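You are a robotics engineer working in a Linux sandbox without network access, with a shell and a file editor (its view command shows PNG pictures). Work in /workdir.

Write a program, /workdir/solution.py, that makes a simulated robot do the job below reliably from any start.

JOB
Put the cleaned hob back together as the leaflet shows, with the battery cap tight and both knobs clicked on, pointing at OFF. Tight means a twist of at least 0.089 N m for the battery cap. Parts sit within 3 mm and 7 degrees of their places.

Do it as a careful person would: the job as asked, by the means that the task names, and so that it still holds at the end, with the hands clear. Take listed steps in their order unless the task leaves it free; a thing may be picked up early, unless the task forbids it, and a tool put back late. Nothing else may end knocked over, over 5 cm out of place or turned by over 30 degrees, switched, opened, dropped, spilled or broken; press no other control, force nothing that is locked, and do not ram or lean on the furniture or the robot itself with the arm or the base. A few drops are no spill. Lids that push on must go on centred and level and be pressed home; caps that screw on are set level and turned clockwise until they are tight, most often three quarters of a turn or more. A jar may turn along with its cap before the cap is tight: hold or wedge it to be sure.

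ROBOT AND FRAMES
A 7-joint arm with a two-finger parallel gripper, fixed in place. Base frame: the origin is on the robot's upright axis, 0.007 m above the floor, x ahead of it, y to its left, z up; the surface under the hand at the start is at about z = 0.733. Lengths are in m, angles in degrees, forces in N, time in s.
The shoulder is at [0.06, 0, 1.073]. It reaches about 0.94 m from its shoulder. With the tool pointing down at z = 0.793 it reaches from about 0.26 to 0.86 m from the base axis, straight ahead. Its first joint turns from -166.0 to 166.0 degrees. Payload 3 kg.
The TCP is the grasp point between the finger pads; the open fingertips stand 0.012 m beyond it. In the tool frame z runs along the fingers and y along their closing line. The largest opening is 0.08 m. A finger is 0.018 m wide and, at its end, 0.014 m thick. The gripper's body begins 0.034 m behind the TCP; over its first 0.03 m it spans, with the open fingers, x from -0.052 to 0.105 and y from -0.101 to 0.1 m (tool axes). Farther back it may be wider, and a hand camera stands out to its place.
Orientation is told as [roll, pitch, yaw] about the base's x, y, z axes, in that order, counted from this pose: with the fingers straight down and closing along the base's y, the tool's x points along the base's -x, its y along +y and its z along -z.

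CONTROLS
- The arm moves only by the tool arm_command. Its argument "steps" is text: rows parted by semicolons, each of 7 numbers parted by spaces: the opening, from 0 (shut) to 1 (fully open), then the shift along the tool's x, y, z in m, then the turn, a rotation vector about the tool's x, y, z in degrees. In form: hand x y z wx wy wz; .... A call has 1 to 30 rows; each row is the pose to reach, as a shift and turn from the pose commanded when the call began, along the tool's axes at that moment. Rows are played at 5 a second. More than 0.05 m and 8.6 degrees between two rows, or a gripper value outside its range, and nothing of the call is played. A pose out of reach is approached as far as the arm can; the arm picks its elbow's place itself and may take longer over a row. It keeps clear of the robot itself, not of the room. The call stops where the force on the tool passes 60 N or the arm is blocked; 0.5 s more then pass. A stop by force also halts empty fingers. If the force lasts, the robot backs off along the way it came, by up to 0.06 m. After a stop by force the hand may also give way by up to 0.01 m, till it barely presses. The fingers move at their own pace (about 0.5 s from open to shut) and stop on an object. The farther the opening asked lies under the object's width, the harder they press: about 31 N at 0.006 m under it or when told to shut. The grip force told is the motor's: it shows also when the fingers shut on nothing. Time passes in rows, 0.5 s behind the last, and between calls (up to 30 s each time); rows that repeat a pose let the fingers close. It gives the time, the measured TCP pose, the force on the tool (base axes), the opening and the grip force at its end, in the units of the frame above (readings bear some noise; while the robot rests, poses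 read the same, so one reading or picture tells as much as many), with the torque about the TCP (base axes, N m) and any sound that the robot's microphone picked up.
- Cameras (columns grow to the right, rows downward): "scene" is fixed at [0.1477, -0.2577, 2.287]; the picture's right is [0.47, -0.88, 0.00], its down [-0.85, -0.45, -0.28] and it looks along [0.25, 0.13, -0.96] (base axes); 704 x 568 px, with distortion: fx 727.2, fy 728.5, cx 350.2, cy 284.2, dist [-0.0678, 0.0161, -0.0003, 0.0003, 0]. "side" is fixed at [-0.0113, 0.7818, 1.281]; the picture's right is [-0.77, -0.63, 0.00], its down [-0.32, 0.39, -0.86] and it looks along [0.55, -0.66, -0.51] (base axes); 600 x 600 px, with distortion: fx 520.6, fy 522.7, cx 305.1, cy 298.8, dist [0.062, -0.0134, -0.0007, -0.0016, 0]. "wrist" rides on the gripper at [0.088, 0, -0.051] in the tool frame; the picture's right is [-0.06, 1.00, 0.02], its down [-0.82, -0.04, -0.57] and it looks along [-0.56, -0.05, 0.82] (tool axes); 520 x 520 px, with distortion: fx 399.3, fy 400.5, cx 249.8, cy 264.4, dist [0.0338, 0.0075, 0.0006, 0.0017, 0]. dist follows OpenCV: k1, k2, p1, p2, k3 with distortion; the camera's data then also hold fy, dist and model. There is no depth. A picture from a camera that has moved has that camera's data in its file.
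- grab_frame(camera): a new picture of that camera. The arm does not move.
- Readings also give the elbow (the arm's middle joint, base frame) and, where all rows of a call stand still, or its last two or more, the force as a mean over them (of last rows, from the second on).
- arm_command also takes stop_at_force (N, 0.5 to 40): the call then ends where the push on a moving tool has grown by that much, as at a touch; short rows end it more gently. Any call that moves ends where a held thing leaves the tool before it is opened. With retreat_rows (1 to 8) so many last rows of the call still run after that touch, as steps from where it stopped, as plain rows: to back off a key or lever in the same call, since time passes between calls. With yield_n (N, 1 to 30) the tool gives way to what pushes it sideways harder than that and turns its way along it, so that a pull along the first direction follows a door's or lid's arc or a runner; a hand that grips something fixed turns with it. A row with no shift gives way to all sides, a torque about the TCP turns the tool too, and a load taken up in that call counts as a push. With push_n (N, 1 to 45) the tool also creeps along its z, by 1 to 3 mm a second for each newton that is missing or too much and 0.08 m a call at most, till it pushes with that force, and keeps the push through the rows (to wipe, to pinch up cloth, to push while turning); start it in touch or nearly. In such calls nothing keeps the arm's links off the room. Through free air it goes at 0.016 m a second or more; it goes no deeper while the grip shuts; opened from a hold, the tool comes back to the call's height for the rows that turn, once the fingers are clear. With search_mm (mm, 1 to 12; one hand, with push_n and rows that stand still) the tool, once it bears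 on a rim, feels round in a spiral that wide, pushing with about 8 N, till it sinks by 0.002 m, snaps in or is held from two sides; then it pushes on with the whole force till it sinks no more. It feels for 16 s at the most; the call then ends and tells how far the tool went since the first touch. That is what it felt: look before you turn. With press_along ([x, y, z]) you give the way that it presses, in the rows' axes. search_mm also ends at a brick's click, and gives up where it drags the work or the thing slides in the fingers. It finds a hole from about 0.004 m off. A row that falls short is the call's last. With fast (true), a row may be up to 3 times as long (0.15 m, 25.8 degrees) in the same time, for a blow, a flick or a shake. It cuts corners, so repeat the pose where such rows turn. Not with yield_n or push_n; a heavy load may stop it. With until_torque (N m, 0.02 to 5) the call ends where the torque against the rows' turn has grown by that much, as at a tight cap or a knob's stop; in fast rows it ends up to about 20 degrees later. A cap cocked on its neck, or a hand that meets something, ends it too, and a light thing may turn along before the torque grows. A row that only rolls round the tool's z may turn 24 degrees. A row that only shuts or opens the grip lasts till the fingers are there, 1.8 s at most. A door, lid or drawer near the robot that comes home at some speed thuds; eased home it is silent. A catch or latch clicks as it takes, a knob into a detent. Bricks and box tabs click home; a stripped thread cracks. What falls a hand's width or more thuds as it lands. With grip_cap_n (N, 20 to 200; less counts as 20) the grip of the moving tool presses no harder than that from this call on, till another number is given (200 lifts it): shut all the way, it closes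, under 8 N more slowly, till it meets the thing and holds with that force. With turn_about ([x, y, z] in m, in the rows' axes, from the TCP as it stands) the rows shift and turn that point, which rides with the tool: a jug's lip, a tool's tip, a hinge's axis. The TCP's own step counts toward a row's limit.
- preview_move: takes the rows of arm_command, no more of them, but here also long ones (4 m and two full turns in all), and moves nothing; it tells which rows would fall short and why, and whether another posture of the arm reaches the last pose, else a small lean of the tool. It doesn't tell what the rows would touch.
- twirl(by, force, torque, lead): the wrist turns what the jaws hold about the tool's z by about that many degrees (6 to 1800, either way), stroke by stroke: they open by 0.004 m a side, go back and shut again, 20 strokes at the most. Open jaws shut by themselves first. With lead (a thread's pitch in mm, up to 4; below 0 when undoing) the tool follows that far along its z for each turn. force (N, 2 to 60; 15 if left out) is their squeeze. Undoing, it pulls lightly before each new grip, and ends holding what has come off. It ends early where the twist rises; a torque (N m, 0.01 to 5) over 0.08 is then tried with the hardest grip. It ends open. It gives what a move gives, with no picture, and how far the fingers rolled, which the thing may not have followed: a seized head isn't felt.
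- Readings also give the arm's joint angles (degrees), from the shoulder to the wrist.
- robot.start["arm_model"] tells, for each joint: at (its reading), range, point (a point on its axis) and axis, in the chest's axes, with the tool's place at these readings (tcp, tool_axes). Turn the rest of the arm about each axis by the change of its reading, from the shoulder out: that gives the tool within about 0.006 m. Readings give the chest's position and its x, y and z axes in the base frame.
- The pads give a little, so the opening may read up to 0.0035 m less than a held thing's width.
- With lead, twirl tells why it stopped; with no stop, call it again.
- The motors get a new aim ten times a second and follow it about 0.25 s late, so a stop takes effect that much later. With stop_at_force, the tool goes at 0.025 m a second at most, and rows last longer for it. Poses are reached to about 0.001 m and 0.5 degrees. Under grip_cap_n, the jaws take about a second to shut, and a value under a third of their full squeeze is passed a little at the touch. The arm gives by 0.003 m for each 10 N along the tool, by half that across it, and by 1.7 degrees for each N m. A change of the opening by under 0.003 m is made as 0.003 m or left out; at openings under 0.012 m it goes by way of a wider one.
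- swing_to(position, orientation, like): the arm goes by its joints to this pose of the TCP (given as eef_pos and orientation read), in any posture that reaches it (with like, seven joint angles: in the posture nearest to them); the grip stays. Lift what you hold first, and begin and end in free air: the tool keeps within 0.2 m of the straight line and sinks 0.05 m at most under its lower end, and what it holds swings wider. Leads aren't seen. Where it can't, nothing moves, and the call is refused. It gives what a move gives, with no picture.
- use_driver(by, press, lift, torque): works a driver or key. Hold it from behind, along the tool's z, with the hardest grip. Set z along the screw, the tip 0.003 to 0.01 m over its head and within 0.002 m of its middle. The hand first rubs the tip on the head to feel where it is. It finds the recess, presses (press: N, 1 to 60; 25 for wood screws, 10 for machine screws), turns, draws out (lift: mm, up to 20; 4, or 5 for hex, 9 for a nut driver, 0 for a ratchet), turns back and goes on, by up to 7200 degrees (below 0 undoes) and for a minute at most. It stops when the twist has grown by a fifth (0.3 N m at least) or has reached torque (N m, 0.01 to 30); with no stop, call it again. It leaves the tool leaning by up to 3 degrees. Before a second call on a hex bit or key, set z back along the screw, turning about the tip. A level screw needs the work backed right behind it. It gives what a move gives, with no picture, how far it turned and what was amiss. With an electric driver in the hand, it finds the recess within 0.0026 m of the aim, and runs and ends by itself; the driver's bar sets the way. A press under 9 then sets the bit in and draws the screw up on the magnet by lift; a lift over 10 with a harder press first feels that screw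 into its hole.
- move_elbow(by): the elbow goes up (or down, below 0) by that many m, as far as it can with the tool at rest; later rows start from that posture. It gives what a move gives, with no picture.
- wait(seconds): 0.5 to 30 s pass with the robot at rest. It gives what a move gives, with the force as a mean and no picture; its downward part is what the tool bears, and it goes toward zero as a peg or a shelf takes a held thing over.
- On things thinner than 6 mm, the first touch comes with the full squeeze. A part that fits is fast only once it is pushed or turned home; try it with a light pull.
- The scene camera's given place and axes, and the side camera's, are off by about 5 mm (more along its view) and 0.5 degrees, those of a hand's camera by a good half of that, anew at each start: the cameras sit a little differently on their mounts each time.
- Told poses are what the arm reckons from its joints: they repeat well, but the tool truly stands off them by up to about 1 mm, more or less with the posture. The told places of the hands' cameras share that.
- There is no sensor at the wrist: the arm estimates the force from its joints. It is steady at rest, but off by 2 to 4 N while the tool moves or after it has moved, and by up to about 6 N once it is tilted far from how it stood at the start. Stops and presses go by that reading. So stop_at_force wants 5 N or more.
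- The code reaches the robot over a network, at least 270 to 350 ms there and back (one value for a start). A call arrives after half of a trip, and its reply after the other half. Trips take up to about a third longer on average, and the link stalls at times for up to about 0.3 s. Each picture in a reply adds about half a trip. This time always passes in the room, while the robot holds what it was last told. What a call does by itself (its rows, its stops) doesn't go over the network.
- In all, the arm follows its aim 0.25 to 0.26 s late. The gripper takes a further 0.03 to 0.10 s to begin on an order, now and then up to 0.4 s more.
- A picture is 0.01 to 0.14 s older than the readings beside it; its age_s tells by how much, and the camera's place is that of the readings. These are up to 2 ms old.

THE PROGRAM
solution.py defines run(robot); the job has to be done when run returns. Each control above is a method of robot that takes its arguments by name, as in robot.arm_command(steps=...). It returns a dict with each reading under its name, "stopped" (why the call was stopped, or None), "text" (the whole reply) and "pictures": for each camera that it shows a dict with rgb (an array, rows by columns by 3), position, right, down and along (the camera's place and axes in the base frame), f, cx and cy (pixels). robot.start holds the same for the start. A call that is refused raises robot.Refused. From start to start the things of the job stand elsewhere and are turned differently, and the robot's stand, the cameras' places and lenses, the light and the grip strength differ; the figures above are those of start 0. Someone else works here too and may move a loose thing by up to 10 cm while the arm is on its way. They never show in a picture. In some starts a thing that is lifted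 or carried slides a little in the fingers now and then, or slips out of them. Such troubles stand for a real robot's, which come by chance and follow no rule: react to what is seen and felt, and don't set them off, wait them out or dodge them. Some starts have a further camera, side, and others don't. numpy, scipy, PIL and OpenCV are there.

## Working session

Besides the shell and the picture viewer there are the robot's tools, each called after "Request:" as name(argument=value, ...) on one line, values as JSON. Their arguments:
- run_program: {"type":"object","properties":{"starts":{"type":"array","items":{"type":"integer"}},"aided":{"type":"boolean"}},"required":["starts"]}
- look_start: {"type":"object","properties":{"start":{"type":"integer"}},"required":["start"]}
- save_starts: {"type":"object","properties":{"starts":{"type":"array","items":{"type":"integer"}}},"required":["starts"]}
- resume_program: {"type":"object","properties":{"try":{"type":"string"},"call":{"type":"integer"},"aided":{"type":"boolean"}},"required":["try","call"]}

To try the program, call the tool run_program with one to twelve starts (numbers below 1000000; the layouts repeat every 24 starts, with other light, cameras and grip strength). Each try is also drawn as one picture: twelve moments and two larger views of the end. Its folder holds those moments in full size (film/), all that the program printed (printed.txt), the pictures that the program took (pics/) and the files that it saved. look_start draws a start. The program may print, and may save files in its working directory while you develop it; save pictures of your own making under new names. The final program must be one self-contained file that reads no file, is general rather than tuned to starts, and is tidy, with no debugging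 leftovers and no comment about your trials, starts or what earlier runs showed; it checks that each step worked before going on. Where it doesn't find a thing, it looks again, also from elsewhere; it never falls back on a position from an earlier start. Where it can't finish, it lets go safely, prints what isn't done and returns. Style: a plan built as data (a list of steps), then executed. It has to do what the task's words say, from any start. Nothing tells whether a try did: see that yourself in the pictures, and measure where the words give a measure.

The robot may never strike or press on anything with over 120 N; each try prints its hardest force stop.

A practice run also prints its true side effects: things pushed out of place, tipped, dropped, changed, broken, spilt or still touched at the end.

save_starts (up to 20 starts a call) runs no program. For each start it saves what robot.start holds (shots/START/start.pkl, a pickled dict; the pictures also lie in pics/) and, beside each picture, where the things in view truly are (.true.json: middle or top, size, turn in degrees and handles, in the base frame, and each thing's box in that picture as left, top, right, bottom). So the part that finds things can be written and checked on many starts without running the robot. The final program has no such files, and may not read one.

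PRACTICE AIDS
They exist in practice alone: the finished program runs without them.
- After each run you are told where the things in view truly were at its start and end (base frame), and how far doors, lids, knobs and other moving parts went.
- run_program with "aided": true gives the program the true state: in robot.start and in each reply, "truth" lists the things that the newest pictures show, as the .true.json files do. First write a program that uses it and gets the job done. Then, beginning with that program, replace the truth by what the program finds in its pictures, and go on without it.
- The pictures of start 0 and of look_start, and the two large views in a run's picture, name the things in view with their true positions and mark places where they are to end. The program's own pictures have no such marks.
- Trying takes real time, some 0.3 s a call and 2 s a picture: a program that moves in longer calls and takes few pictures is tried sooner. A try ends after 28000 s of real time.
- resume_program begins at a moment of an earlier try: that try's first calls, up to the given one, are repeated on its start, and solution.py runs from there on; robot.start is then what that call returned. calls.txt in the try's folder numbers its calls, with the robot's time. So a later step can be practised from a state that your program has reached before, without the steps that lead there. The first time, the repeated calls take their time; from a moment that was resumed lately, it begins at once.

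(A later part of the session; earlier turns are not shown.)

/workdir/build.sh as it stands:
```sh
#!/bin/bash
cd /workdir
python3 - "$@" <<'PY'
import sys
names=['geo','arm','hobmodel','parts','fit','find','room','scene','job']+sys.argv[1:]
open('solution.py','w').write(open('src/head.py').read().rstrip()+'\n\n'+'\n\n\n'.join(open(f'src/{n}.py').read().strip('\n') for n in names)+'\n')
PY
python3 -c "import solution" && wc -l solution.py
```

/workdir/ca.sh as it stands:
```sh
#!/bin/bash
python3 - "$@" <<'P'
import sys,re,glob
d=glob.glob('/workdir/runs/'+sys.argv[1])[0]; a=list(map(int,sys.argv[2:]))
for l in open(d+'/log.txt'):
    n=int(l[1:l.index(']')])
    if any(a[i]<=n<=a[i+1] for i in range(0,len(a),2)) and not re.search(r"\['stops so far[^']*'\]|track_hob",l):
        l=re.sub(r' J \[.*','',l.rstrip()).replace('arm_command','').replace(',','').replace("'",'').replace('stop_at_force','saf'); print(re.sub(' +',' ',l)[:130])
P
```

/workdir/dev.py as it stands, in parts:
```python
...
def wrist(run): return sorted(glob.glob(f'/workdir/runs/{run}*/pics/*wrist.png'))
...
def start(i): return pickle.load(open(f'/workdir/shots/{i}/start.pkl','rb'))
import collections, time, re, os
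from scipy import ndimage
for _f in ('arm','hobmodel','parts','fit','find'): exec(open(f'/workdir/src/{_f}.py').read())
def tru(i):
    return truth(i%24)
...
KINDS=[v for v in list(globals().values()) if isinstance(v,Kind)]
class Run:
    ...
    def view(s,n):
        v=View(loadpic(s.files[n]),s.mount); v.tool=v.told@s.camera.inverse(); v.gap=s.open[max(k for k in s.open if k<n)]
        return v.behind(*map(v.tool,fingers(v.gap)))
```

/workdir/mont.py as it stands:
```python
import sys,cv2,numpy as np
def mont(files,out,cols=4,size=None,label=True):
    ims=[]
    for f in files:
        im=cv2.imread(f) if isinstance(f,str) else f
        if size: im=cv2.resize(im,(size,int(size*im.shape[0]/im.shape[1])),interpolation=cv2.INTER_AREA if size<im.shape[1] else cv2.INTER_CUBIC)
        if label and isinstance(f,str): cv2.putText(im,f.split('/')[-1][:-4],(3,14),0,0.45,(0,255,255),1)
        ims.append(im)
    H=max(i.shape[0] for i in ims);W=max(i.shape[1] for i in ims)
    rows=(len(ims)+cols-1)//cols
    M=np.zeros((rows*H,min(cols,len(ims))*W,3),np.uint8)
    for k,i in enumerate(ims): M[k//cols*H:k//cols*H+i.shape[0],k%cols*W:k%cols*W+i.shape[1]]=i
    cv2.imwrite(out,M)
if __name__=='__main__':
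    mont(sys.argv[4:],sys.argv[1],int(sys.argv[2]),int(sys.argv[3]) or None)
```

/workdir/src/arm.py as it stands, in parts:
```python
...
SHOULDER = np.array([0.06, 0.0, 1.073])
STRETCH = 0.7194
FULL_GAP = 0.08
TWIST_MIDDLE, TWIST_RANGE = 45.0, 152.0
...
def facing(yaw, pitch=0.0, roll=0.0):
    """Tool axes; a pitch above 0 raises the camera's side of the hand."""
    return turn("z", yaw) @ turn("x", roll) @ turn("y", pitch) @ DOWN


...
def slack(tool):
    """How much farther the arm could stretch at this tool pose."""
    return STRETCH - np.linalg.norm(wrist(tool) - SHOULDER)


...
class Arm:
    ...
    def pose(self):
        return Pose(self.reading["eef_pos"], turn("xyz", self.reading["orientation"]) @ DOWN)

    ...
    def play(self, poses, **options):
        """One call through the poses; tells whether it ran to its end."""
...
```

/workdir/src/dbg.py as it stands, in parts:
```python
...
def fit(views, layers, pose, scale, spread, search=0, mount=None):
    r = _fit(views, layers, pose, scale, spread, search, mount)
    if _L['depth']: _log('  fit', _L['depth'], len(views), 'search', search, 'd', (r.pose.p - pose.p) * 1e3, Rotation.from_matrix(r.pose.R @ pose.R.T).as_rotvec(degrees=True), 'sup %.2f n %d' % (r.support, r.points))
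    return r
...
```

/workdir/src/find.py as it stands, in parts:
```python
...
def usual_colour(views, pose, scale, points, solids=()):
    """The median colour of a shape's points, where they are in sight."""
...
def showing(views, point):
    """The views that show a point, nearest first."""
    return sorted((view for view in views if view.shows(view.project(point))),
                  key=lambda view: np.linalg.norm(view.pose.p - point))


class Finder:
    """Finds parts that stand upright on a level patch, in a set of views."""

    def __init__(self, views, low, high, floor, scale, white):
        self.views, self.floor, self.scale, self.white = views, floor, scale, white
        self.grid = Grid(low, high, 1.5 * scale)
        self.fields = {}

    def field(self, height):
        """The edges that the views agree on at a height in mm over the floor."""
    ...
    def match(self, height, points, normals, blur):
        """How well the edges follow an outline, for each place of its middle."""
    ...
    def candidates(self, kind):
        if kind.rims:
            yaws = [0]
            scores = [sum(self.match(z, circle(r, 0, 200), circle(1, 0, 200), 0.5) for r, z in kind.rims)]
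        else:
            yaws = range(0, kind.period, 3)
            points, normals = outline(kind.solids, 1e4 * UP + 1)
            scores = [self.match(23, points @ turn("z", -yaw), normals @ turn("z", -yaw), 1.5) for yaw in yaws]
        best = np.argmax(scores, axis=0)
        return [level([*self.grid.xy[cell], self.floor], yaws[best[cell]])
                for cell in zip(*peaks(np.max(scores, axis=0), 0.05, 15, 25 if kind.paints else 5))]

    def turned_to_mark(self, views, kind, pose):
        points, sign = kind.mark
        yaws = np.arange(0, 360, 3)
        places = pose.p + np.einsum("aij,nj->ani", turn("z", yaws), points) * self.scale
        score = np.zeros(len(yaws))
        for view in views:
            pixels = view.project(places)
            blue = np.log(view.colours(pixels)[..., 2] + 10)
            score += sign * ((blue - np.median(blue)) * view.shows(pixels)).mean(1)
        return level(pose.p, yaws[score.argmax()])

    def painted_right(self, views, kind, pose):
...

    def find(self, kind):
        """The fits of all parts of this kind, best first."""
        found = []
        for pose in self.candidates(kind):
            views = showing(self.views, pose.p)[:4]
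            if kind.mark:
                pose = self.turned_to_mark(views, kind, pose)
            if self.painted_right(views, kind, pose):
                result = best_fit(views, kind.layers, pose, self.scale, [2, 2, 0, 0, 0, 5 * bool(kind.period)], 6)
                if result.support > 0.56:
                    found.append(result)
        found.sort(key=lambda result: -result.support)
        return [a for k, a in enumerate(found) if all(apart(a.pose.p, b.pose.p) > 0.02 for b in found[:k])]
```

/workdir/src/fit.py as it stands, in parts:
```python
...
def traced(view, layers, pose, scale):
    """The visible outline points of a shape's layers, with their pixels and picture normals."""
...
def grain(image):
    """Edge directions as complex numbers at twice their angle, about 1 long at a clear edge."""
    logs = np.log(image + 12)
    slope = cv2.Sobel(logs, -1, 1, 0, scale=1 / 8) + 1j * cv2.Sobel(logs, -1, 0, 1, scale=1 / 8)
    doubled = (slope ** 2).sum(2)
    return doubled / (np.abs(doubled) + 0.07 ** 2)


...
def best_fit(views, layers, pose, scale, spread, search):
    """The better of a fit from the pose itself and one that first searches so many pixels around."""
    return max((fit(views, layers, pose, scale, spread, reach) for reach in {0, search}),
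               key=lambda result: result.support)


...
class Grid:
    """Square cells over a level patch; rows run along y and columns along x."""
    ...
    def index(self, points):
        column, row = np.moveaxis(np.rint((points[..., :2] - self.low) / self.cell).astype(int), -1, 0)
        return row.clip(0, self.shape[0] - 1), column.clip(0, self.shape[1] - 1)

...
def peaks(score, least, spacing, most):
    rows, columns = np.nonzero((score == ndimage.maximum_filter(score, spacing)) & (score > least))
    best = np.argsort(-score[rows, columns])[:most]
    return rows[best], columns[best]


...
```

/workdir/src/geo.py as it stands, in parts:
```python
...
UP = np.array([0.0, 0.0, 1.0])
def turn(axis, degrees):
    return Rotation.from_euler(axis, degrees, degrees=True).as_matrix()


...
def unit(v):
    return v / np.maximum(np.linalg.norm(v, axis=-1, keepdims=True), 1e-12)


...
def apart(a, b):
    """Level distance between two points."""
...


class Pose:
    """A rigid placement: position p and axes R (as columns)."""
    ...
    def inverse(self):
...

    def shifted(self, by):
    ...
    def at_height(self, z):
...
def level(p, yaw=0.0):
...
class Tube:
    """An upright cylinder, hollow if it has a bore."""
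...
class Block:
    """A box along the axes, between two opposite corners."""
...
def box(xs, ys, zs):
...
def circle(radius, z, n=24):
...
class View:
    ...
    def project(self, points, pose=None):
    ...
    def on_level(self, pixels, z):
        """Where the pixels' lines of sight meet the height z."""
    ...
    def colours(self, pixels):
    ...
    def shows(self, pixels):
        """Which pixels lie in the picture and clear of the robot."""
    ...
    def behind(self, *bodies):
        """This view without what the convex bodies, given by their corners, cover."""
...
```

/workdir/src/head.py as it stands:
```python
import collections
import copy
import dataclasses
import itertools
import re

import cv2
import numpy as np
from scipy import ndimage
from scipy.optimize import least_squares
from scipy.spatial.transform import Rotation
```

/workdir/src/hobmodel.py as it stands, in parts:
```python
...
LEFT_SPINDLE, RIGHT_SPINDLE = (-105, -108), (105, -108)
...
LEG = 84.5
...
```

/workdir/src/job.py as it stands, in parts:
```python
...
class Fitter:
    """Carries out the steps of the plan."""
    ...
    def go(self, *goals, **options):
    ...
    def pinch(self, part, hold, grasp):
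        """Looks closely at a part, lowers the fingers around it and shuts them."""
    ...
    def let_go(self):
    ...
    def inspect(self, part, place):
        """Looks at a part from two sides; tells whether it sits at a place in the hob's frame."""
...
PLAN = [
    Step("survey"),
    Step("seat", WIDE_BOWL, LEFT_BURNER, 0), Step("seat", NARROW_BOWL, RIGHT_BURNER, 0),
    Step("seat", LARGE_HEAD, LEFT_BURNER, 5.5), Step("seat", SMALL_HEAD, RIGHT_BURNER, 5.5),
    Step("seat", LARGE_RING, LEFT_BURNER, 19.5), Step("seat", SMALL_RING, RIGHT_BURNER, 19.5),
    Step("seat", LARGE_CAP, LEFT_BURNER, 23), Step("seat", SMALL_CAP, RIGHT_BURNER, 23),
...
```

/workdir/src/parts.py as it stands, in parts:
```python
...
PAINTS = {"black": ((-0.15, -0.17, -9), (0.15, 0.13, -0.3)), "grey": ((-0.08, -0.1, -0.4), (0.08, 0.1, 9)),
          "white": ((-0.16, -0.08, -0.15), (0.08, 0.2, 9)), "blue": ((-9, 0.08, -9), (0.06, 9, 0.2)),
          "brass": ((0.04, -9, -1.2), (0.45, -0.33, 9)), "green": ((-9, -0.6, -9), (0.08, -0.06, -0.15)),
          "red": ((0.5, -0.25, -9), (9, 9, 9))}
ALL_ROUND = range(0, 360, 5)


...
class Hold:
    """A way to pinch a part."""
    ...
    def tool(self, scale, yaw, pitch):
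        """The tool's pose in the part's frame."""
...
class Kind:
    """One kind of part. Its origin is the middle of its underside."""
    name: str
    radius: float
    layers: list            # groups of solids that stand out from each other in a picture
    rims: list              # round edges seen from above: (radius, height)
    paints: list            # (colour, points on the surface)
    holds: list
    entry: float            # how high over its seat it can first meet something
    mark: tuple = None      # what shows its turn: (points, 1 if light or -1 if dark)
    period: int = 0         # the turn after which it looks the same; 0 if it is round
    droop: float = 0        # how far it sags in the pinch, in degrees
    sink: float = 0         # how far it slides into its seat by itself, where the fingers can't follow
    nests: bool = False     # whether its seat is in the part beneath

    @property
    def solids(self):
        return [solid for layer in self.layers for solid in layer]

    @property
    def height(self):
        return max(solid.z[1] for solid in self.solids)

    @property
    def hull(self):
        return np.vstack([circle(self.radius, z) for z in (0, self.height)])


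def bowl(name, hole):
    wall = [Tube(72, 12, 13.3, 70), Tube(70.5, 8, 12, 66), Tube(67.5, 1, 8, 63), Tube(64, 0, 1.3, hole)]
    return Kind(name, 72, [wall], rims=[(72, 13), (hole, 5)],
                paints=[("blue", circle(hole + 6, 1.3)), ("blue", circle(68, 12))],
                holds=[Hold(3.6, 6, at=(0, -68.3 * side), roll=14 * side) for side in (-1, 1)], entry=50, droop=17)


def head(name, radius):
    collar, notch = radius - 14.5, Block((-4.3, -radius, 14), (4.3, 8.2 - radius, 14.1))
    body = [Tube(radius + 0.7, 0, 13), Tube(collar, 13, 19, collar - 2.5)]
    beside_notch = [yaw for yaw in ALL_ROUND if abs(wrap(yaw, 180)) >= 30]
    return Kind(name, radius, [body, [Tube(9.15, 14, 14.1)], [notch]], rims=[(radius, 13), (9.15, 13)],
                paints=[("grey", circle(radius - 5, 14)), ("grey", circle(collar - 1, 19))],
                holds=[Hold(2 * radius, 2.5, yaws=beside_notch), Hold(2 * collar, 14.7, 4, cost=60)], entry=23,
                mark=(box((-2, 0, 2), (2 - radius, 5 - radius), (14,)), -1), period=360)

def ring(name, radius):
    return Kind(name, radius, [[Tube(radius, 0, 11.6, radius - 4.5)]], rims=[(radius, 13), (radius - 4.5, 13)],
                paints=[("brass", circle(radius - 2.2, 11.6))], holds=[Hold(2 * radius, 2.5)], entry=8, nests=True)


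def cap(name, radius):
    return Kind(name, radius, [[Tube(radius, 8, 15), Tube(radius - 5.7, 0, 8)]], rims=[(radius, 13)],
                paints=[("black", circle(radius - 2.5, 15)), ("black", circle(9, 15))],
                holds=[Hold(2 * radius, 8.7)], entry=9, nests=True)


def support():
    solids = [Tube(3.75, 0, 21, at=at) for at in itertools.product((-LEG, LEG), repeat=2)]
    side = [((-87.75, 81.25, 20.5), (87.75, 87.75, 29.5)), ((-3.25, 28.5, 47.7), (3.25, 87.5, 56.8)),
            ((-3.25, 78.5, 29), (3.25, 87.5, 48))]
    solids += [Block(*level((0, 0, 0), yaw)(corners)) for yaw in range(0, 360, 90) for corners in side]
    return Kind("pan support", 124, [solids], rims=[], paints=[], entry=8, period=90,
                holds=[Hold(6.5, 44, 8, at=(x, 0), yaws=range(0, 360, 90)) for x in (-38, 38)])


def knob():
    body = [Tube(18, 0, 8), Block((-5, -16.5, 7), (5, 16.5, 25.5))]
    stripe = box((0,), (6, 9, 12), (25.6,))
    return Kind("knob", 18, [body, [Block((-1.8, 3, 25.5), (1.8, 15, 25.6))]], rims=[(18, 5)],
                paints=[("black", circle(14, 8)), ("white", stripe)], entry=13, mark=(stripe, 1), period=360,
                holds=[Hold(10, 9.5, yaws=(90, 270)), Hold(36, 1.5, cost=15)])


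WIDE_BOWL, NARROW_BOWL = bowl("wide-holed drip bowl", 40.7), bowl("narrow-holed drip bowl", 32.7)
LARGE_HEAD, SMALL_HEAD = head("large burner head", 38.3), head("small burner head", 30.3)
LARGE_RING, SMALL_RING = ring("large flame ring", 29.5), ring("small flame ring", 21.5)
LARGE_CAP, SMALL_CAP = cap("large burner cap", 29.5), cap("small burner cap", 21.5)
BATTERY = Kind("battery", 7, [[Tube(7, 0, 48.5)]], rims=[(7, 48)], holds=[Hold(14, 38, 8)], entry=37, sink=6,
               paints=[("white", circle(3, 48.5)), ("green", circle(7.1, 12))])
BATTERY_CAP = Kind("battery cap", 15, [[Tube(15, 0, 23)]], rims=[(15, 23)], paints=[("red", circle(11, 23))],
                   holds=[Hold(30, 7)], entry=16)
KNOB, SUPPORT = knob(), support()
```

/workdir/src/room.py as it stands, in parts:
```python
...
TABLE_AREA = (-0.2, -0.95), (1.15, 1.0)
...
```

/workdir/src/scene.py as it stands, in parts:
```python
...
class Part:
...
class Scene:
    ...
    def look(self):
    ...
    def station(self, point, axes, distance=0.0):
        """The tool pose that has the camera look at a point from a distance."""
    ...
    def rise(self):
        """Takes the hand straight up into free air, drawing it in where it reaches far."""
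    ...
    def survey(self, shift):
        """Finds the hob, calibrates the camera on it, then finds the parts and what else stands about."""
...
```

View /workdir/v/a.png

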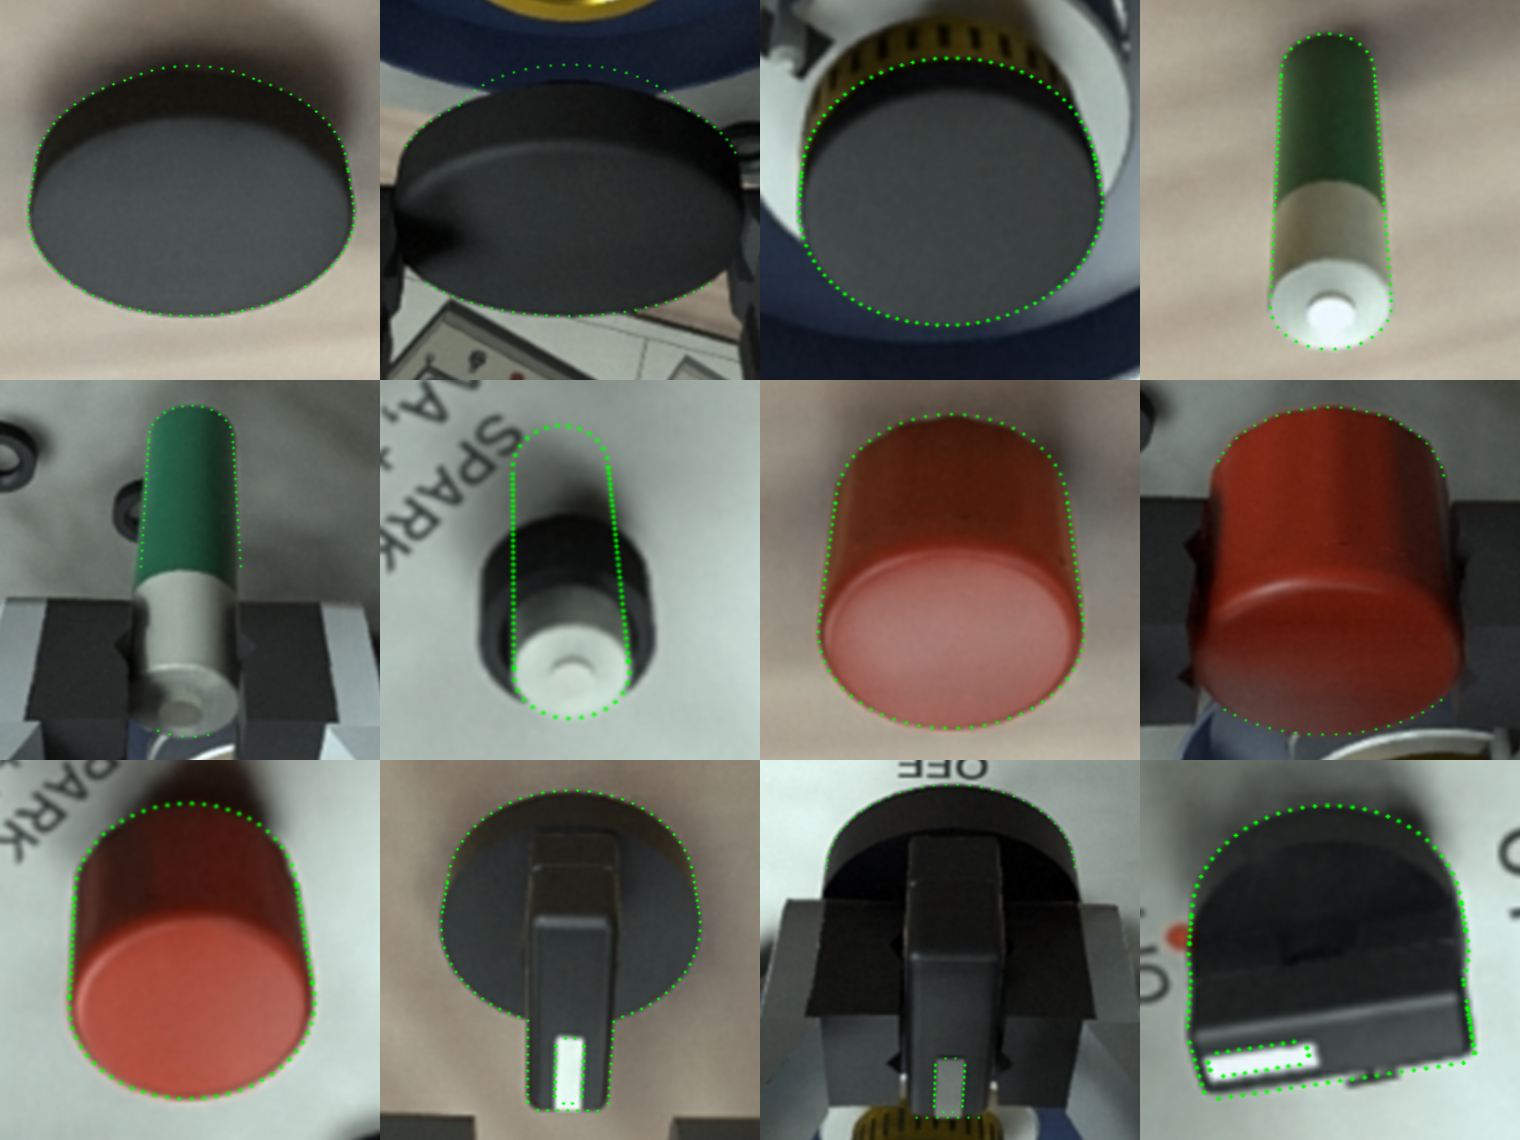

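```bash
cd /workdir && cat > src/res.py <<'E'
def restore(robot, name, done):
    S = _pk.load(open(f'/workdir/runs/{name}/survey.pkl', 'rb'))
    f = Fitter(robot, [step.kind for step in PLAN if step.action == "seat"]); s = f.scene
    s.hob, s.mount, s.camera = (Pose(*S[k]) for k in ('hob', 'mount', 'camera'))
    s.scale, s.white, s.plate, s.table = (S[k] for k in ('scale', 'white', 'plate', 'table'))
    s.heights = S['heights'].astype(np.float32) + np.float32(s.table)
    K = {k.name: k for k in s.wanted}
    s.parts = [Part(K[n], Pose(p, R)) for n, p, R in S['parts']]
    for step in PLAN[:done]:
        if step.action == 'seat':
            seat = Pose(np.array([*step.at, step.height]) * s.scale)
            part = min((p for p in s.parts if p.kind is step.kind and not p.seat), key=lambda p: apart(p.pose.p, (s.hob @ seat).p))
            part.seat, part.pose = seat, s.hob @ seat
            f.stacks[step.at].append(part)
    return f
E
cat > src/x1.py <<'E'
def run(robot):
    f = restore(robot, '016_start120', 16); s, arm = f.scene, f.arm
    part = f.stacks[RIGHT_SPINDLE][-1]
    f.inspect(part, part.seat.at_height(2 * s.scale))
    for hold, yaw in ((Hold(10.5, 17), 90), (Hold(33, 10), 180)):
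        grasp = hold.tool(s.scale, yaw, 0)
        f.pinch(part, hold, grasp)
        for k in range(3):
            arm.play([Pose(arm.aim.p, turn('z', 2.2) @ arm.aim.R)] * 2)
        s.look()
        f.let_go()
        f.inspect(part, part.seat.at_height(2 * s.scale))
    for a in (0, 45, 90):
        f.scene.rise()
        st = s.station(part.pose.p + 0.01 * UP, facing(s.hob.yaw + 90 + a, -22), 0.16)
        f.go(st.at_height(1.0), st); s.look()
E
./build.sh dbg res x1
```

```text
1426 solution.py
```

Request:
resume_program(try="016_start120", call=429)

```text
start 120: the program ran to its end; ended at 972 s after 56 calls; force stops 1, the hardest at 60 N; side effects: none; picture: runs/017_start120/film.png
truly, at the start (base frame, m): demonstration hob middle [0.466, -0.042, 0.779], turned -80.0 degrees; wide-holed drip bowl middle [0.595, 0.273, 0.74], turned -55.0 degrees; large burner head middle [0.803, 0.366, 0.742], turned 24.0 degrees; large flame ring middle [0.594, 0.41, 0.739], turned 96.0 degrees; large burner cap middle [0.667, -0.604, 0.74], turned 71.0 degrees; pan support middle [0.364, 0.266, 0.761], turned -87.0 degrees; narrow-holed drip bowl middle [0.594, -0.41, 0.74], turned -70.0 degrees; small burner head middle [0.758, -0.34, 0.742], turned 58.0 degrees; small flame ring middle [0.708, 0.136, 0.739], turned 131.0 degrees; small burner cap middle [0.761, -0.406, 0.74], turned -43.0 degrees; pan support middle [0.392, -0.379, 0.761], turned -87.0 degrees; spark battery middle [0.375, -0.53, 0.757], turned 95.0 degrees; gas knob middle [0.308, 0.47, 0.746], turned -35.0 degrees; gas knob middle [0.495, 0.45, 0.746], turned -23.0 degrees; battery cap middle [0.489, -0.537, 0.745], turned 7.0 degrees
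truly, at the end (base frame, m): demonstration hob middle [0.466, -0.042, 0.779], turned -80.0 degrees; wide-holed drip bowl middle [0.486, 0.062, 0.806], turned -77.0 degrees; large burner head middle [0.485, 0.062, 0.814], turned -80.0 degrees; large flame ring middle [0.485, 0.062, 0.824], turned 46.0 degrees; large burner cap middle [0.485, 0.062, 0.831], turned 6.0 degrees; pan support middle [0.364, 0.266, 0.761], turned -87.0 degrees; narrow-holed drip bowl middle [0.519, -0.133, 0.806], turned -49.0 degrees; small burner head middle [0.52, -0.133, 0.814], turned -80.0 degrees; small flame ring middle [0.52, -0.134, 0.824], turned 95.0 degrees; small burner cap middle [0.52, -0.134, 0.831], turned -4.0 degrees; pan support middle [0.392, -0.379, 0.761], turned -87.0 degrees; spark battery middle [0.365, -0.059, 0.795], turned 155.0 degrees; gas knob middle [0.348, 0.038, 0.813], turned -80.0 degrees; gas knob middle [0.382, -0.157, 0.813], turned -87.0 degrees; battery cap middle [0.365, -0.059, 0.812], turned 79.0 degrees
```

```bash
cd /workdir; ./ca.sh 017_start120 5 6 14 20 24 26 34 40 44 47 | grep -v ' fit '; python3 - <<'E'
from dev import *
fs=sorted(glob.glob('runs/017_start120/pics/*wrist.png'),key=lambda f:int(f.split('/')[-1].split('_')[0]))
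print(len(fs))
ims=[cv2.imread(f)[160:360,150:350] for f in fs[-3:]]+[cv2.imread(fs[k])[270:520,150:400] for k in (-11,-6)]
mont(ims,'v/a.png',5,380)
E
```

```text
[5] INSPECT knob False [-0.1 -0. -0.2] [ 0.3 -0.3 -6.8]
[6] . 887.0 [0.3607 -0.1697 1.1108] [0.0 0.0 10.4] F [0.7 -0.2 -1.6] M -0.29 o 0.0799
[14] . {saf: 7} 901.9 [0.3829 -0.1573 0.8293] [-0.3 -0.2 2.1] F [-0.1 1.5 -0.3] M -0.08 o 0.02
[15] . 903.3 [0.3829 -0.1571 0.8293] [-0.3 -0.2 2.2] F [-0.2 1.5 -0.4] M -0.05 o 0.0095
[16] . 904.5 [0.3829 -0.1571 0.8293] [-0.3 -0.2 3.5] F [1.4 1.8 -0.3] M -0.49 o 0.0095
[17] . 905.7 [0.383 -0.1571 0.8293] [-0.2 -0.2 5.1] F [1.1 2.5 -0.3] M -0.93 o 0.0097
[18] . 906.9 [0.383 -0.1571 0.8293] [-0.2 -0.2 7.4] F [1.1 2.3 0.3] M -0.82 o 0.0104
[20] . 908.7 [0.383 -0.1571 0.8293] [-0.2 -0.2 8.9] F [0.7 1.1 0.1] M -0.18 o 0.0155
[25] . 918.6 [0.3886 -0.1834 0.9005] [0.0 -0.1 84.0] F [0.7 -1.6 -0.4] M -0.16 o 0.0796
[26] INSPECT knob False [-0.1 -0.1 -0.1] [-0.1 0. -6.7]
[34] . 933.7 [0.3824 -0.157 0.8456] [0.2 0.0 94.4] F [-0.1 -1.0 -1.4] M 0.02 o 0.0416
[35] . {saf: 7} 936.5 [0.3836 -0.1577 0.8235] [0.2 0.0 94.4] F [1.2 -0.8 -0.6] M -0.05 o 0.0416
[36] . 937.9 [0.3831 -0.1577 0.8236] [0.2 0.0 94.4] F [-0.2 -0.7 -0.7] M -0.06 o 0.0315
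[37] . 939.1 [0.3828 -0.1576 0.8237] [0.2 0.0 94.8] F [0.8 0.6 -0.5] M -0.95 o 0.0315
[38] . 940.3 [0.3829 -0.1579 0.8237] [0.1 0.0 97.0] F [1.6 -0.3 -0.6] M -0.97 o 0.0319
[39] . 941.5 [0.3829 -0.1579 0.8237] [0.0 0.1 99.6] F [1.4 -0.1 -0.2] M -0.86 o 0.032
[44] . 948.6 [0.3842 -0.1576 0.9127] [0.0 0.1 100.6] F [0.6 0.0 -2.0] M -0.29 o 0.0799
[46] . 953.1 [0.3653 -0.1754 0.9] [0.0 -0.1 25.8] F [0.4 -0.1 -0.2] M -0.16 o 0.0799
[47] INSPECT knob False [-0. -0.1 -0.2] [-0.3 -0.8 -6.1]
16
```

View /workdir/v/a.png

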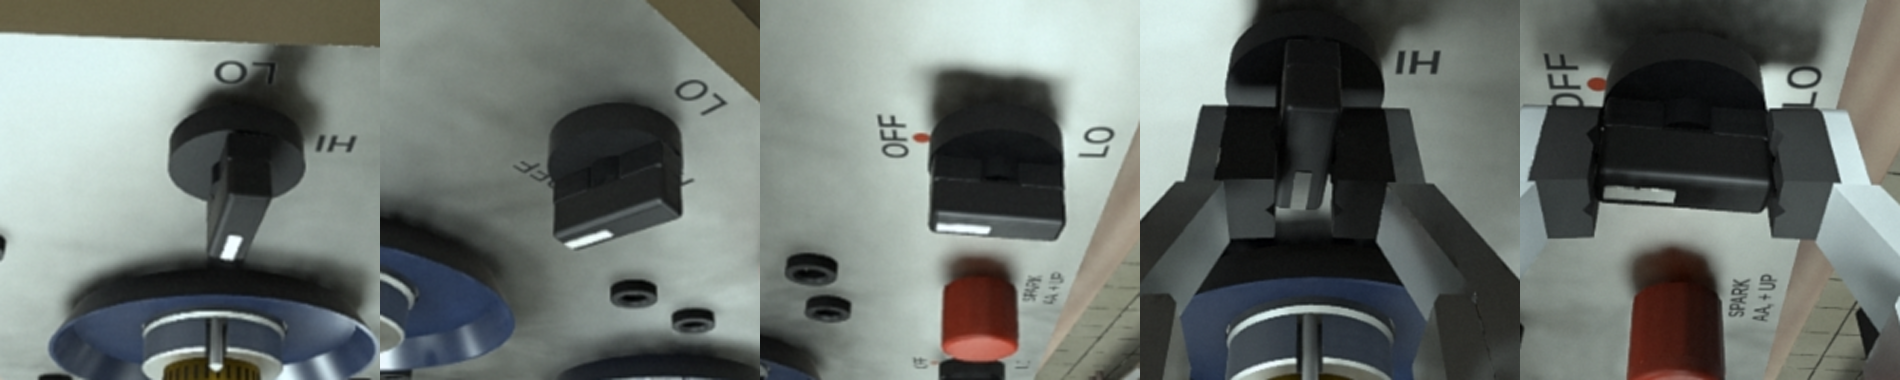

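```bash
cd /workdir; ./ca.sh 016_start120 220 231 236 236 | cut -c1-110; cat > t8.py <<'E'
from dev import *
import sys
r=Run(sys.argv[1]); s=r.scale; ns=list(r.files); V=[r.view(n) for n in ns[1:7]+ns[12:25]]
V=[v.behind(r.hob(box((-220,220),(-145,145),(-70,0))*s)) for v in V]
F=Finder(V,*TABLE_AREA,r.S['table'],s,r.S['white'])
T=[t for t in tru(int(sys.argv[1].split('start')[1])) if t['name']=='pan support']
print([(t['centre'],t['yaw']) for t in T])
for p in F.candidates(SUPPORT):
    vs=showing(V,p.p)[:4]; print(p.p,round(p.yaw),len(vs),best_fit(vs,SUPPORT.layers,p,s,[2,2,0,0,0,5],6).support)
for t in T:
    p=level([*t['centre'][:2],r.S['table']],t['yaw']); vs=showing(V,p.p); print(len(vs),fit(vs[:4],SUPPORT.layers,p,s,[2,2,0,0,0,5]).support)
f=F.field(23); im=np.abs(f); cv2.imwrite('v/a.png',(im*255).clip(0,255).astype(np.uint8)[200:1000,200:800])
E
python3 t8.py 016_start120
```

```text
[220] fit measure 2 search 0 d [-0.4 0.1 0.6] [0. 0. 0.] sup 0.94 n 199
[221] . 442.0 [0.7596 -0.407 0.77] [0.0 -9.9 -10.0] F [0.1 -0.3 -0.6] M -0.11 o 0.0509
[222] . {saf: 7} 444.0 [0.7596 -0.4063 0.7553] [0.0 -9.9 -10.0] F [0.5 0.3 -1.1] M -0.21 o 0.0509
[223] . 445.4 [0.7597 -0.4069 0.7554] [0.0 -9.9 -10.0] F [0.6 0.7 -1.2] M -0.19 o 0.0392
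[224] . 446.8 [0.7592 -0.4066 0.7751] [0.0 -9.8 -10.0] F [-0.4 -0.3 -2.4] M -0.25 o 0.0392
[225] . 452.2 [0.6177 -0.2154 0.8657] [0.2 -9.2 15.6] F [0.4 -0.5 -2.1] M -0.14 o 0.0392
[226] . 455.2 [0.5211 -0.1342 0.8884] [0.1 -9.7 30.0] F [0.4 -0.6 -2.4] M -0.16 o 0.0392
[227] fit follow 1 search 0 d [ 0.8 -0. -0.1] [0. 0. 0.] sup 0.67 n 70
[227] fit follow 1 search 0 d [ 1.2 0. -0.4] [0. 0. 0.] sup 0.66 n 70
[227] fit follow 1 search 30 d [ 1.2 0. -0.4] [0. 0. 0.] sup 0.66 n 70
[227] fit follow 1 search 0 d [0.1 0. 0.5] [ 0. -1. -0.] sup 0.62 n 68
[227] fit follow 1 search 30 d [0.2 0. 0.4] [-0. -1. 0.] sup 0.62 n 68
[227] HELD small burner cap [ 0.8 -0. -0.1] [0. 0. 0.]
[228] . 457.5 [0.5219 -0.1333 0.8544] [-0.3 -10.2 30.1] F [-0.5 -0.8 -3.1] M -0.04 o 0.0392
[229] . {saf: 7} 459.4 [0.522 -0.1335 0.8457] [-0.2 -10.2 30.1] F [-0.8 -0.4 -1.9] M -0.04 o 0.0392
[229] ! [stopped in row 5: the force on the tool changed by as much as was aske]
[230] . 460.8 [0.522 -0.1335 0.8457] [-0.2 -10.2 30.1] F [-0.9 -0.4 -2.6] M -0.03 o 0.0463
[231] . 462.6 [0.5221 -0.1334 0.8705] [-0.2 -10.2 30.0] F [0.9 -0.7 -1.3] M -0.3 o 0.0463
[236] fit measure 2 search 0 d [2.8 0.7 0.8] [ 0.1 -3.3 -0. ] sup 0.83 n 196
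[236] fit measure 2 search 20 d [2.8 0.7 0.8] [ 0.1 -3.3 0. ] sup 0.83 n 196
[236] INSPECT small burner cap False [-0.1 2.7 1.1] [ 3.3 -0.4 0. ]
[236] SETBACK in seat the small burner cap doesnt sit right
[([0.364, 0.266, 0.761], -87.0), ([0.392, -0.379, 0.761], -87.0)]
[0.3641 0.2647 0.7331] 3 4 0.971388202048746
[ 0.3967 -0.4596  0.7331] 3 4 0.30455635491606714
[0.3598 0.3454 0.7331] 3 4 0.24796145292809488
[0.2847 0.2604 0.7331] 3 4 0.3514228987425546
[ 0.4732 -0.376   0.7331] 3 4 0.30532853873814975
4 0.971388202048746
7 0.9913947651487989
```

View /workdir/v/a.png

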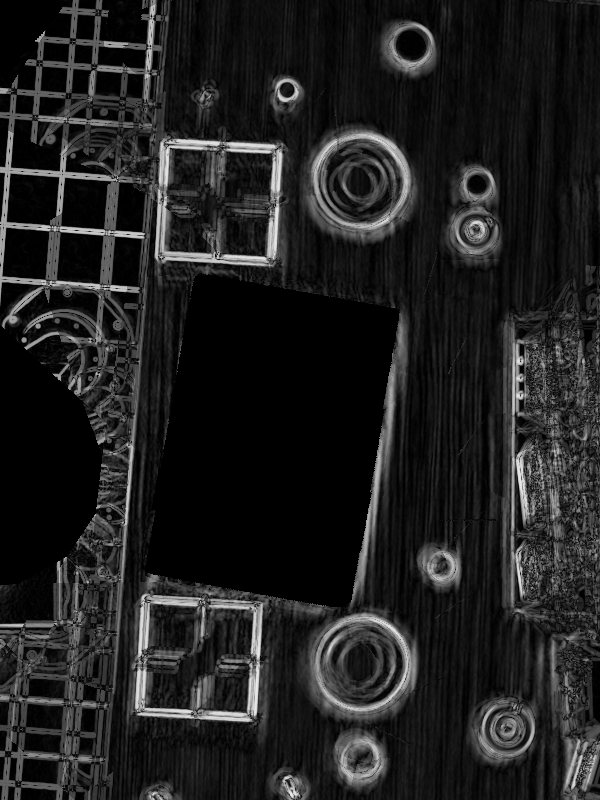

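```bash
cd /workdir && python3 - <<'E'
from dev import *
m=start(0)['arm_model']; 
for j in (m['joints'] if isinstance(m,dict) else m): print(j)
E
grep -h ' J \[' runs/016*/log.txt | sed 's/.* J //' | python3 -c "
import sys,numpy as np
J=np.array([eval(l) for l in sys.stdin]); print(J.min(0),J.max(0))"
```

```text
[ -87  -68  -64   50  -68    7 -177] [ 94  77  64 174  42  97  68]Traceback (most recent call last):
  File "<stdin>", line 3, in <module>
KeyError: 'joints'
```

```bash
cd /workdir && python3 - <<'E'
from dev import *
print(str(start(0)['arm_model'])[:1100])
E
```

```text
{'at': [-6.73, -18.82, -1.3, 137.23, -0.39, 61.54, -7.82], 'range': [[-164.0, 164.0], [-99.0, 99.0], [-164.0, 164.0], [6.0, 174.0], [-164.0, 164.0], [-33.0, 179.0], [-209.0, 119.0]], 'point': [[0.06, 0.0, 0.0], [0.06, 0.0, 0.0], [-0.0412, 0.012, 0.2991], [0.0361, 0.0009, 0.3257], [0.4096, -0.0505, 0.2155], [0.4096, -0.0505, 0.2155], [0.4968, -0.0622, 0.1086]], 'axis': [[0.0, 0.0, 1.0], [0.1173, 0.9931, 0.0], [-0.3203, 0.0378, 0.9466], [0.1385, 0.9903, 0.0073], [0.8715, -0.1184, -0.4759], [0.1353, 0.9908, 0.0013], [0.001, 0.0012, -1.0]], 'slides': [False, False, False, False, False, False, False], 'tcp': [0.4969, -0.0621, 0.0086], 'tool_axes': [[-1.0, -0.0008, -0.001], [-0.0008, 1.0, 0.0012], [0.001, 0.0012, -1.0]]}
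```

```bash
cd /workdir && grep -E ' J \[[-0-9]+, [-0-9]+, [-0-9]+, 17[2-4]' runs/016*/log.txt | cut -c1-190 | head -4
python3 - <<'E'
def sub(p,*pairs):
    s=open(p).read()
    for a,b in pairs:
        assert a in s,(p,a)
        s=s.replace(a,b)
    open(p,'w').write(s)
open('ed.py','w').write('''def sub(p,*pairs):
    p='/workdir/src/'+p+'.py'; s=open(p).read()
    for a,b in pairs:
        assert a in s,(p,a)
        s=s.replace(a,b)
    open(p,'w').write(s)
def span(p,a,b,new):
    p='/workdir/src/'+p+'.py'; s=open(p).read(); i=s.index(a); j=s.index(b,i) if b else len(s)
    open(p,'w').write(s[:i]+new+s[j:])
''')
from ed import *
sub('arm',("STRETCH = 0.7194\n","FOLDED, STRETCHED = 0.215, 0.7194\n"),
('''    """How much farther the arm could stretch at this tool pose."""
    return STRETCH - np.linalg.norm(wrist(tool) - SHOULDER)''','''    """How much farther the arm could stretch or fold at this tool pose."""
    span = np.linalg.norm(wrist(tool) - SHOULDER)
    return min(STRETCHED - span, span - FOLDED)'''))
span('parts','def cap(','WIDE_BOWL,','''def cap(name, radius):
    return Kind(name, radius, [[Tube(radius, 7, 14.6), Tube(radius - 8.5, 0, 7)]], rims=[(radius, 13)],
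                paints=[("black", circle(radius - 2.5, 14.6)), ("black", circle(9, 14.6))],
                holds=[Hold(2 * radius, 2.5), Hold(2 * radius, 8, 3, cost=30)], entry=5, sink=5, nests=True)


def support():
    solids = [Tube(3.75, 0, 21, at=at) for at in itertools.product((-LEG, LEG), repeat=2)]
    side = [((-87.75, 81.25, 20.5), (87.75, 87.75, 29.5)), ((-3.25, 28.5, 47.7), (3.25, 87.5, 56.8)),
            ((-3.25, 78.5, 29), (3.25, 87.5, 48))]
    solids += [Block(*level((0, 0, 0), yaw)(corners)) for yaw in SQUARELY for corners in side]
    return Kind("pan support", 124, [solids], rims=[], paints=[], entry=8, period=90,
                holds=[Hold(6.5, 41, 8, at=(x, 0), yaws=SQUARELY) for x in (-40, 40)])


def knob():
    body = [Tube(17.9, 0, 8.4), Block((-5.3, -16.5, 7), (5.3, 16.5, 25.7))]
    stripe = box((0,), (6, 9, 12), (25.8,))
    return Kind("knob", 18, [body, [Block((-1.8, 3, 25.7), (1.8, 15, 25.8))]], rims=[(18, 5)],
                paints=[("black", np.vstack([circle(14, 8.4), circle(14, 0)])), ("white", stripe)],
                holds=[Hold(33, 10, yaws=(0, 180)), Hold(36, 1.5, cost=20), Hold(10.6, 16, yaws=(90, 270), cost=30)],
                entry=13, mark=(stripe, 1), period=360)


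def battery():
    return Kind("battery", 7, [[Tube(6.9, 0, 48.7)]], rims=[(7, 48)], entry=26, sink=18,
                paints=[("green", circle(7, 9)), ("white", circle(3, 48.7))],
                holds=[Hold(14, 26, 8), *(Hold(14, 37, 6, at=(x, 0), cost=30) for x in (-6, 6))])


def battery_cap():
    return Kind("battery cap", 15, [[Tube(15, 0, 23.2)], [Tube(12, -0.1, 0)]], rims=[(15, 23)], entry=13, sink=2.5,
                paints=[("red", np.vstack([circle(11, 23.2), circle(15.1, 12)]))],
                holds=[Hold(30, 3), Hold(30, 9, cost=15)])


''')
span('parts','BATTERY = Kind',None,'BATTERY, BATTERY_CAP, KNOB, SUPPORT = battery(), battery_cap(), knob(), support()\n')
sub('parts',("ALL_ROUND = range(0, 360, 5)\n","ALL_ROUND, SQUARELY = range(0, 360, 5), range(0, 360, 90)\n"),
('29.5), cap("small burner cap", 21.5)','29.6), cap("small burner cap", 21.7)'),
('''paints=[("brass", circle(radius - 2.2, 11.6))], holds=[Hold(2 * radius, 2.5)], entry=8, nests=True)''',
'''paints=[("brass", circle(radius - 2.2, 11.6))],
                holds=[Hold(2 * radius, 2), Hold(2 * radius, 6, 3, cost=30)], entry=8, nests=True)'''),
("layers: list            # groups of solids that stand out from each other in a picture","layers: list            # groups of solids that stand out from each other in a picture; the body is first"),
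("paints: list            # (colour, points on the surface)","paints: list            # (colour, points on the surface); the main one is first"),
('''        return np.vstack([circle(self.radius, z) for z in (0, self.height)])
''','''        return np.vstack([circle(self.radius, z) for z in (0, self.height)])

    @property
    def middle(self):
        return self.height / 2 * UP

    def attitudes(self):
        """Axes in which it may come to rest after a fall, so close together that its outline differs little."""
        step = 360 / np.hypot(self.radius, self.height / 2) ** 0.9
        for tilt in np.arange(0, 115 if self.height > self.radius else 3.1 * step, step):
            for toward in np.linspace(0, 360, 1 + int(360 * np.sin(np.radians(tilt)) / step), endpoint=False):
                for yaw in np.arange(0, min(self.period, 180), 1.3 * step) if self.angular else [0]:
                    yield turn("zyz", [yaw - toward, tilt, toward])

    @property
    def angular(self):
        return any(isinstance(solid, Block) for solid in self.layers[0])
'''))
sub('find',('''            scores = [self.match(23, points @ turn("z", -yaw), normals @ turn("z", -yaw), 1.5) for yaw in yaws]''',
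'''            frame = points[:, 2] < kind.middle[2] + 2
            scores = [self.match(23, points[frame] @ turn("z", -yaw), normals[frame] @ turn("z", -yaw), 1.5) for yaw in yaws]'''))
s=open('src/find.py').read()
a=s.index('    def turned_to_mark'); b=s.index('    def find(')
s=s[:a]+s[b:]
s=s.replace('''            if kind.mark:
                pose = self.turned_to_mark(views, kind, pose)
            if self.painted_right(views, kind, pose):''','''            pose = turned_to_mark(views, kind, pose, self.scale)
            if all(paints_match(views, kind, pose, self.scale, self.white)):''')
s=s.replace('''class Finder:''','''def turned_to_mark(views, kind, pose, scale):
    """The pose turned about the part's axis till its mark, if it has one, lies where the views show it."""
    if not kind.mark:
        return pose
    points, sign = kind.mark
    turns = turn("z", np.arange(0, 360, 3))
    places = pose(np.einsum("aij,nj->ani", turns, points) * scale)
    score = np.zeros(len(turns))
    for view in views:
        if pose.inverse()(view.pose.p)[2] > kind.height * scale:
            pixels = view.project(places)
            blue = np.log(view.colours(pixels)[..., 2] + 10)
            score += sign * ((blue - np.median(blue)) * view.shows(pixels)).mean(1)
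    return pose @ Pose(R=turns[score.argmax()])


def paints_match(views, kind, pose, scale, white):
    """Tells for each of a part's colours whether the views show it."""
    ground = usual_colour(views, level(pose.p), scale, circle(kind.radius + 12, 0))
    for paint, points in kind.paints:
        colour = usual_colour(views, pose, scale, points, kind.solids)
        if colour is None or ground is None:
            yield False
            continue
        red, green, blue = np.log(colour / white)
        tone = np.array([red - green, blue - green, np.log(colour[1] / ground[1])])
        yield (tone > PAINTS[paint][0]).all() and (tone < PAINTS[paint][1]).all()


class Finder:''')
s+='''

def askew_candidates(views, kind, centre, heights, scale):
    """Poses in any attitude, near a point, whose outline follows the views' edges; best first."""
    half = (kind.radius + 90) * scale
    grid = Grid(centre - half, centre + half * 0.999, half / 72)
    cells = np.dstack([grid.xy, np.zeros(grid.shape)])
    spectra = fft.fft2(np.array([[grain(view.colours(pixels)) * view.shows(pixels) for view in views
                                  for pixels in [view.project(cells + z * UP)]] for z in heights], np.complex64))
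    spectra *= np.exp(-(4 * np.hypot(*np.meshgrid(*map(fft.fftfreq, grid.shape)))) ** 2)
    found = []
    for axes in kind.attitudes():
        pose = Pose(centre, axes) @ Pose(-kind.middle * scale)
        kernels = np.zeros(spectra.shape[1:], np.complex64)
        for view, kernel in zip(views, kernels):
            _, pixels, normals = traced(view, kind.layers[:1], pose, scale)
            points, beside = (view.on_level(pixels + k * normals[:, ::-1] * [1, -1], centre[2]) for k in (0, 1))
            np.add.at(kernel, grid.index(points), -(unit(beside - points) @ [1, 1j, 0]) ** 2 / max(len(points), 1))
        score = fft.fftshift(fft.ifft2(np.einsum("zvij,vij->zij", spectra, fft.fft2(kernels).conj())).real, (1, 2))
        for row, column in zip(*peaks(score.max(0), 0, 11, 4)):
            middle = [*grid.xy[row, column], heights[score[:, row, column].argmax()]]
            found.append((score[:, row, column].max(), pose.shifted(middle - centre)))
    return [pose for _, pose in sorted(found, key=lambda pair: -pair[0])]


def find_askew(views, kind, centre, heights, scale, white, taken):
    """The best fit of a part that lies anyhow near a point, but not at one of the taken places."""
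    likely = (pose for pose in askew_candidates(views, kind, centre, heights, scale)
              if all(np.linalg.norm(pose.p - place) > 0.02 for place in taken)
              and next(paints_match(views, kind, pose, scale, white), True))
    results = []
    for pose in itertools.islice(likely, 12):
        pose = fit(views, kind.layers[:1], pose, scale, [4, 4, 4, 10, 10, 10]).pose
        results.append(fit(views, kind.layers, turned_to_mark(views, kind, pose, scale), scale, [3, 3, 3, 6, 6, 6]))
    return max(results, key=lambda result: result.support, default=None)
'''
open('src/find.py','w').write(s)
sub('head',("from scipy import ndimage","from scipy import fft, ndimage"))
E
sed -i 's/^from scipy import ndimage/from scipy import ndimage, fft/' dev.py
cat > t9.py <<'E'
from dev import *
for k in KINDS: print(k.name,len(list(k.attitudes())),end='; ')
print()
r=Run('016_start121'); s=r.scale; ns=list(r.files)
V=[r.view(n) for n in ns if 365<n<=403]
for k,c in ((SMALL_CAP,(.5,.04,.84)),(LARGE_CAP,(.45,.2,.84)),(BATTERY,(.5,-.37,.77)),(BATTERY_CAP,(.58,.65,.77)),(KNOB,(.36,.6,.77)),(SUPPORT,(.36,-.27,.77))):
    c=np.array(c); vs=showing(V,c)[:4]; t=time.time()
    q=find_askew(vs,k,c,np.arange(r.S['table'],r.S['plate']+.06,.004),s,r.S['white'],[])
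    print(k.name,len(vs),q and (q.pose(k.middle*s),round(q.pose.tilt),round(q.pose.yaw),q.support),round(time.time()-t,1))
E
python3 t9.py
```

```text
runs/016_start120/log.txt:[20]    . arm_command  33.2 [0.3801, -0.0407, 0.9368] [0.0, -11.9, -5.5] F [-0.2, -0.5, -2.7] M -0.02 o 0.0799 J [20, -37, -40, 174, -43, 31, 26]
runs/016_start120/log.txt:[273]    . arm_command  540.3 [0.3662, -0.0633, 0.8975] [-0.5, -0.4, 35.4] F [1.3, 0.8, -1.4] M -0.27 o 0.0122 J [-27, -22, 19, 172, 15, 30, -57]
runs/016_start120/log.txt:[275]    . arm_command  542.6 [0.366, -0.0626, 0.8619] [-0.5, -0.3, 35.8] F [0.2, -1.1, -0.1] M -0.08 o 0.0122 J [-28, -13, 21, 172, 13, 20, -56]
runs/016_start120/log.txt:[276]    . arm_command {'stop_at_force': 7} 544.1 [0.3666, -0.0624, 0.8584] [-0.5, -0.4, 35.8] F [0.4, 0.5, 2.2] M -0.02 o 0.0122 J [-28, -12, 21, 172, 13, 19, -56]
wide-holed drip bowl 40; narrow-holed drip bowl 40; large burner head 39; small burner head 37; large flame ring 37; small flame ring 35; large burner cap 37; small burner cap 36; battery 73; battery cap 47; knob 476; pan support 640; 
small burner cap 3 None 0.9
large burner cap 3 (array([0.4739, 0.236 , 0.8376]), 5, 10, 0.6440677966101694) 3.0
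battery 4 (array([ 0.4805, -0.389 ,  0.7695]), 0, -13, 0.9115281501340483) 4.1
battery cap 4 (array([0.5971, 0.674 , 0.7562]), 1, 4, 0.989247311827957) 3.8
knob 4 (array([0.3639, 0.6337, 0.7572]), 2, 95, 0.9742173112338858) 11.3
pan support 2 (array([ 0.3876, -0.2456,  0.7739]), 0, 9, 0.9958702064896755) 27.2
```

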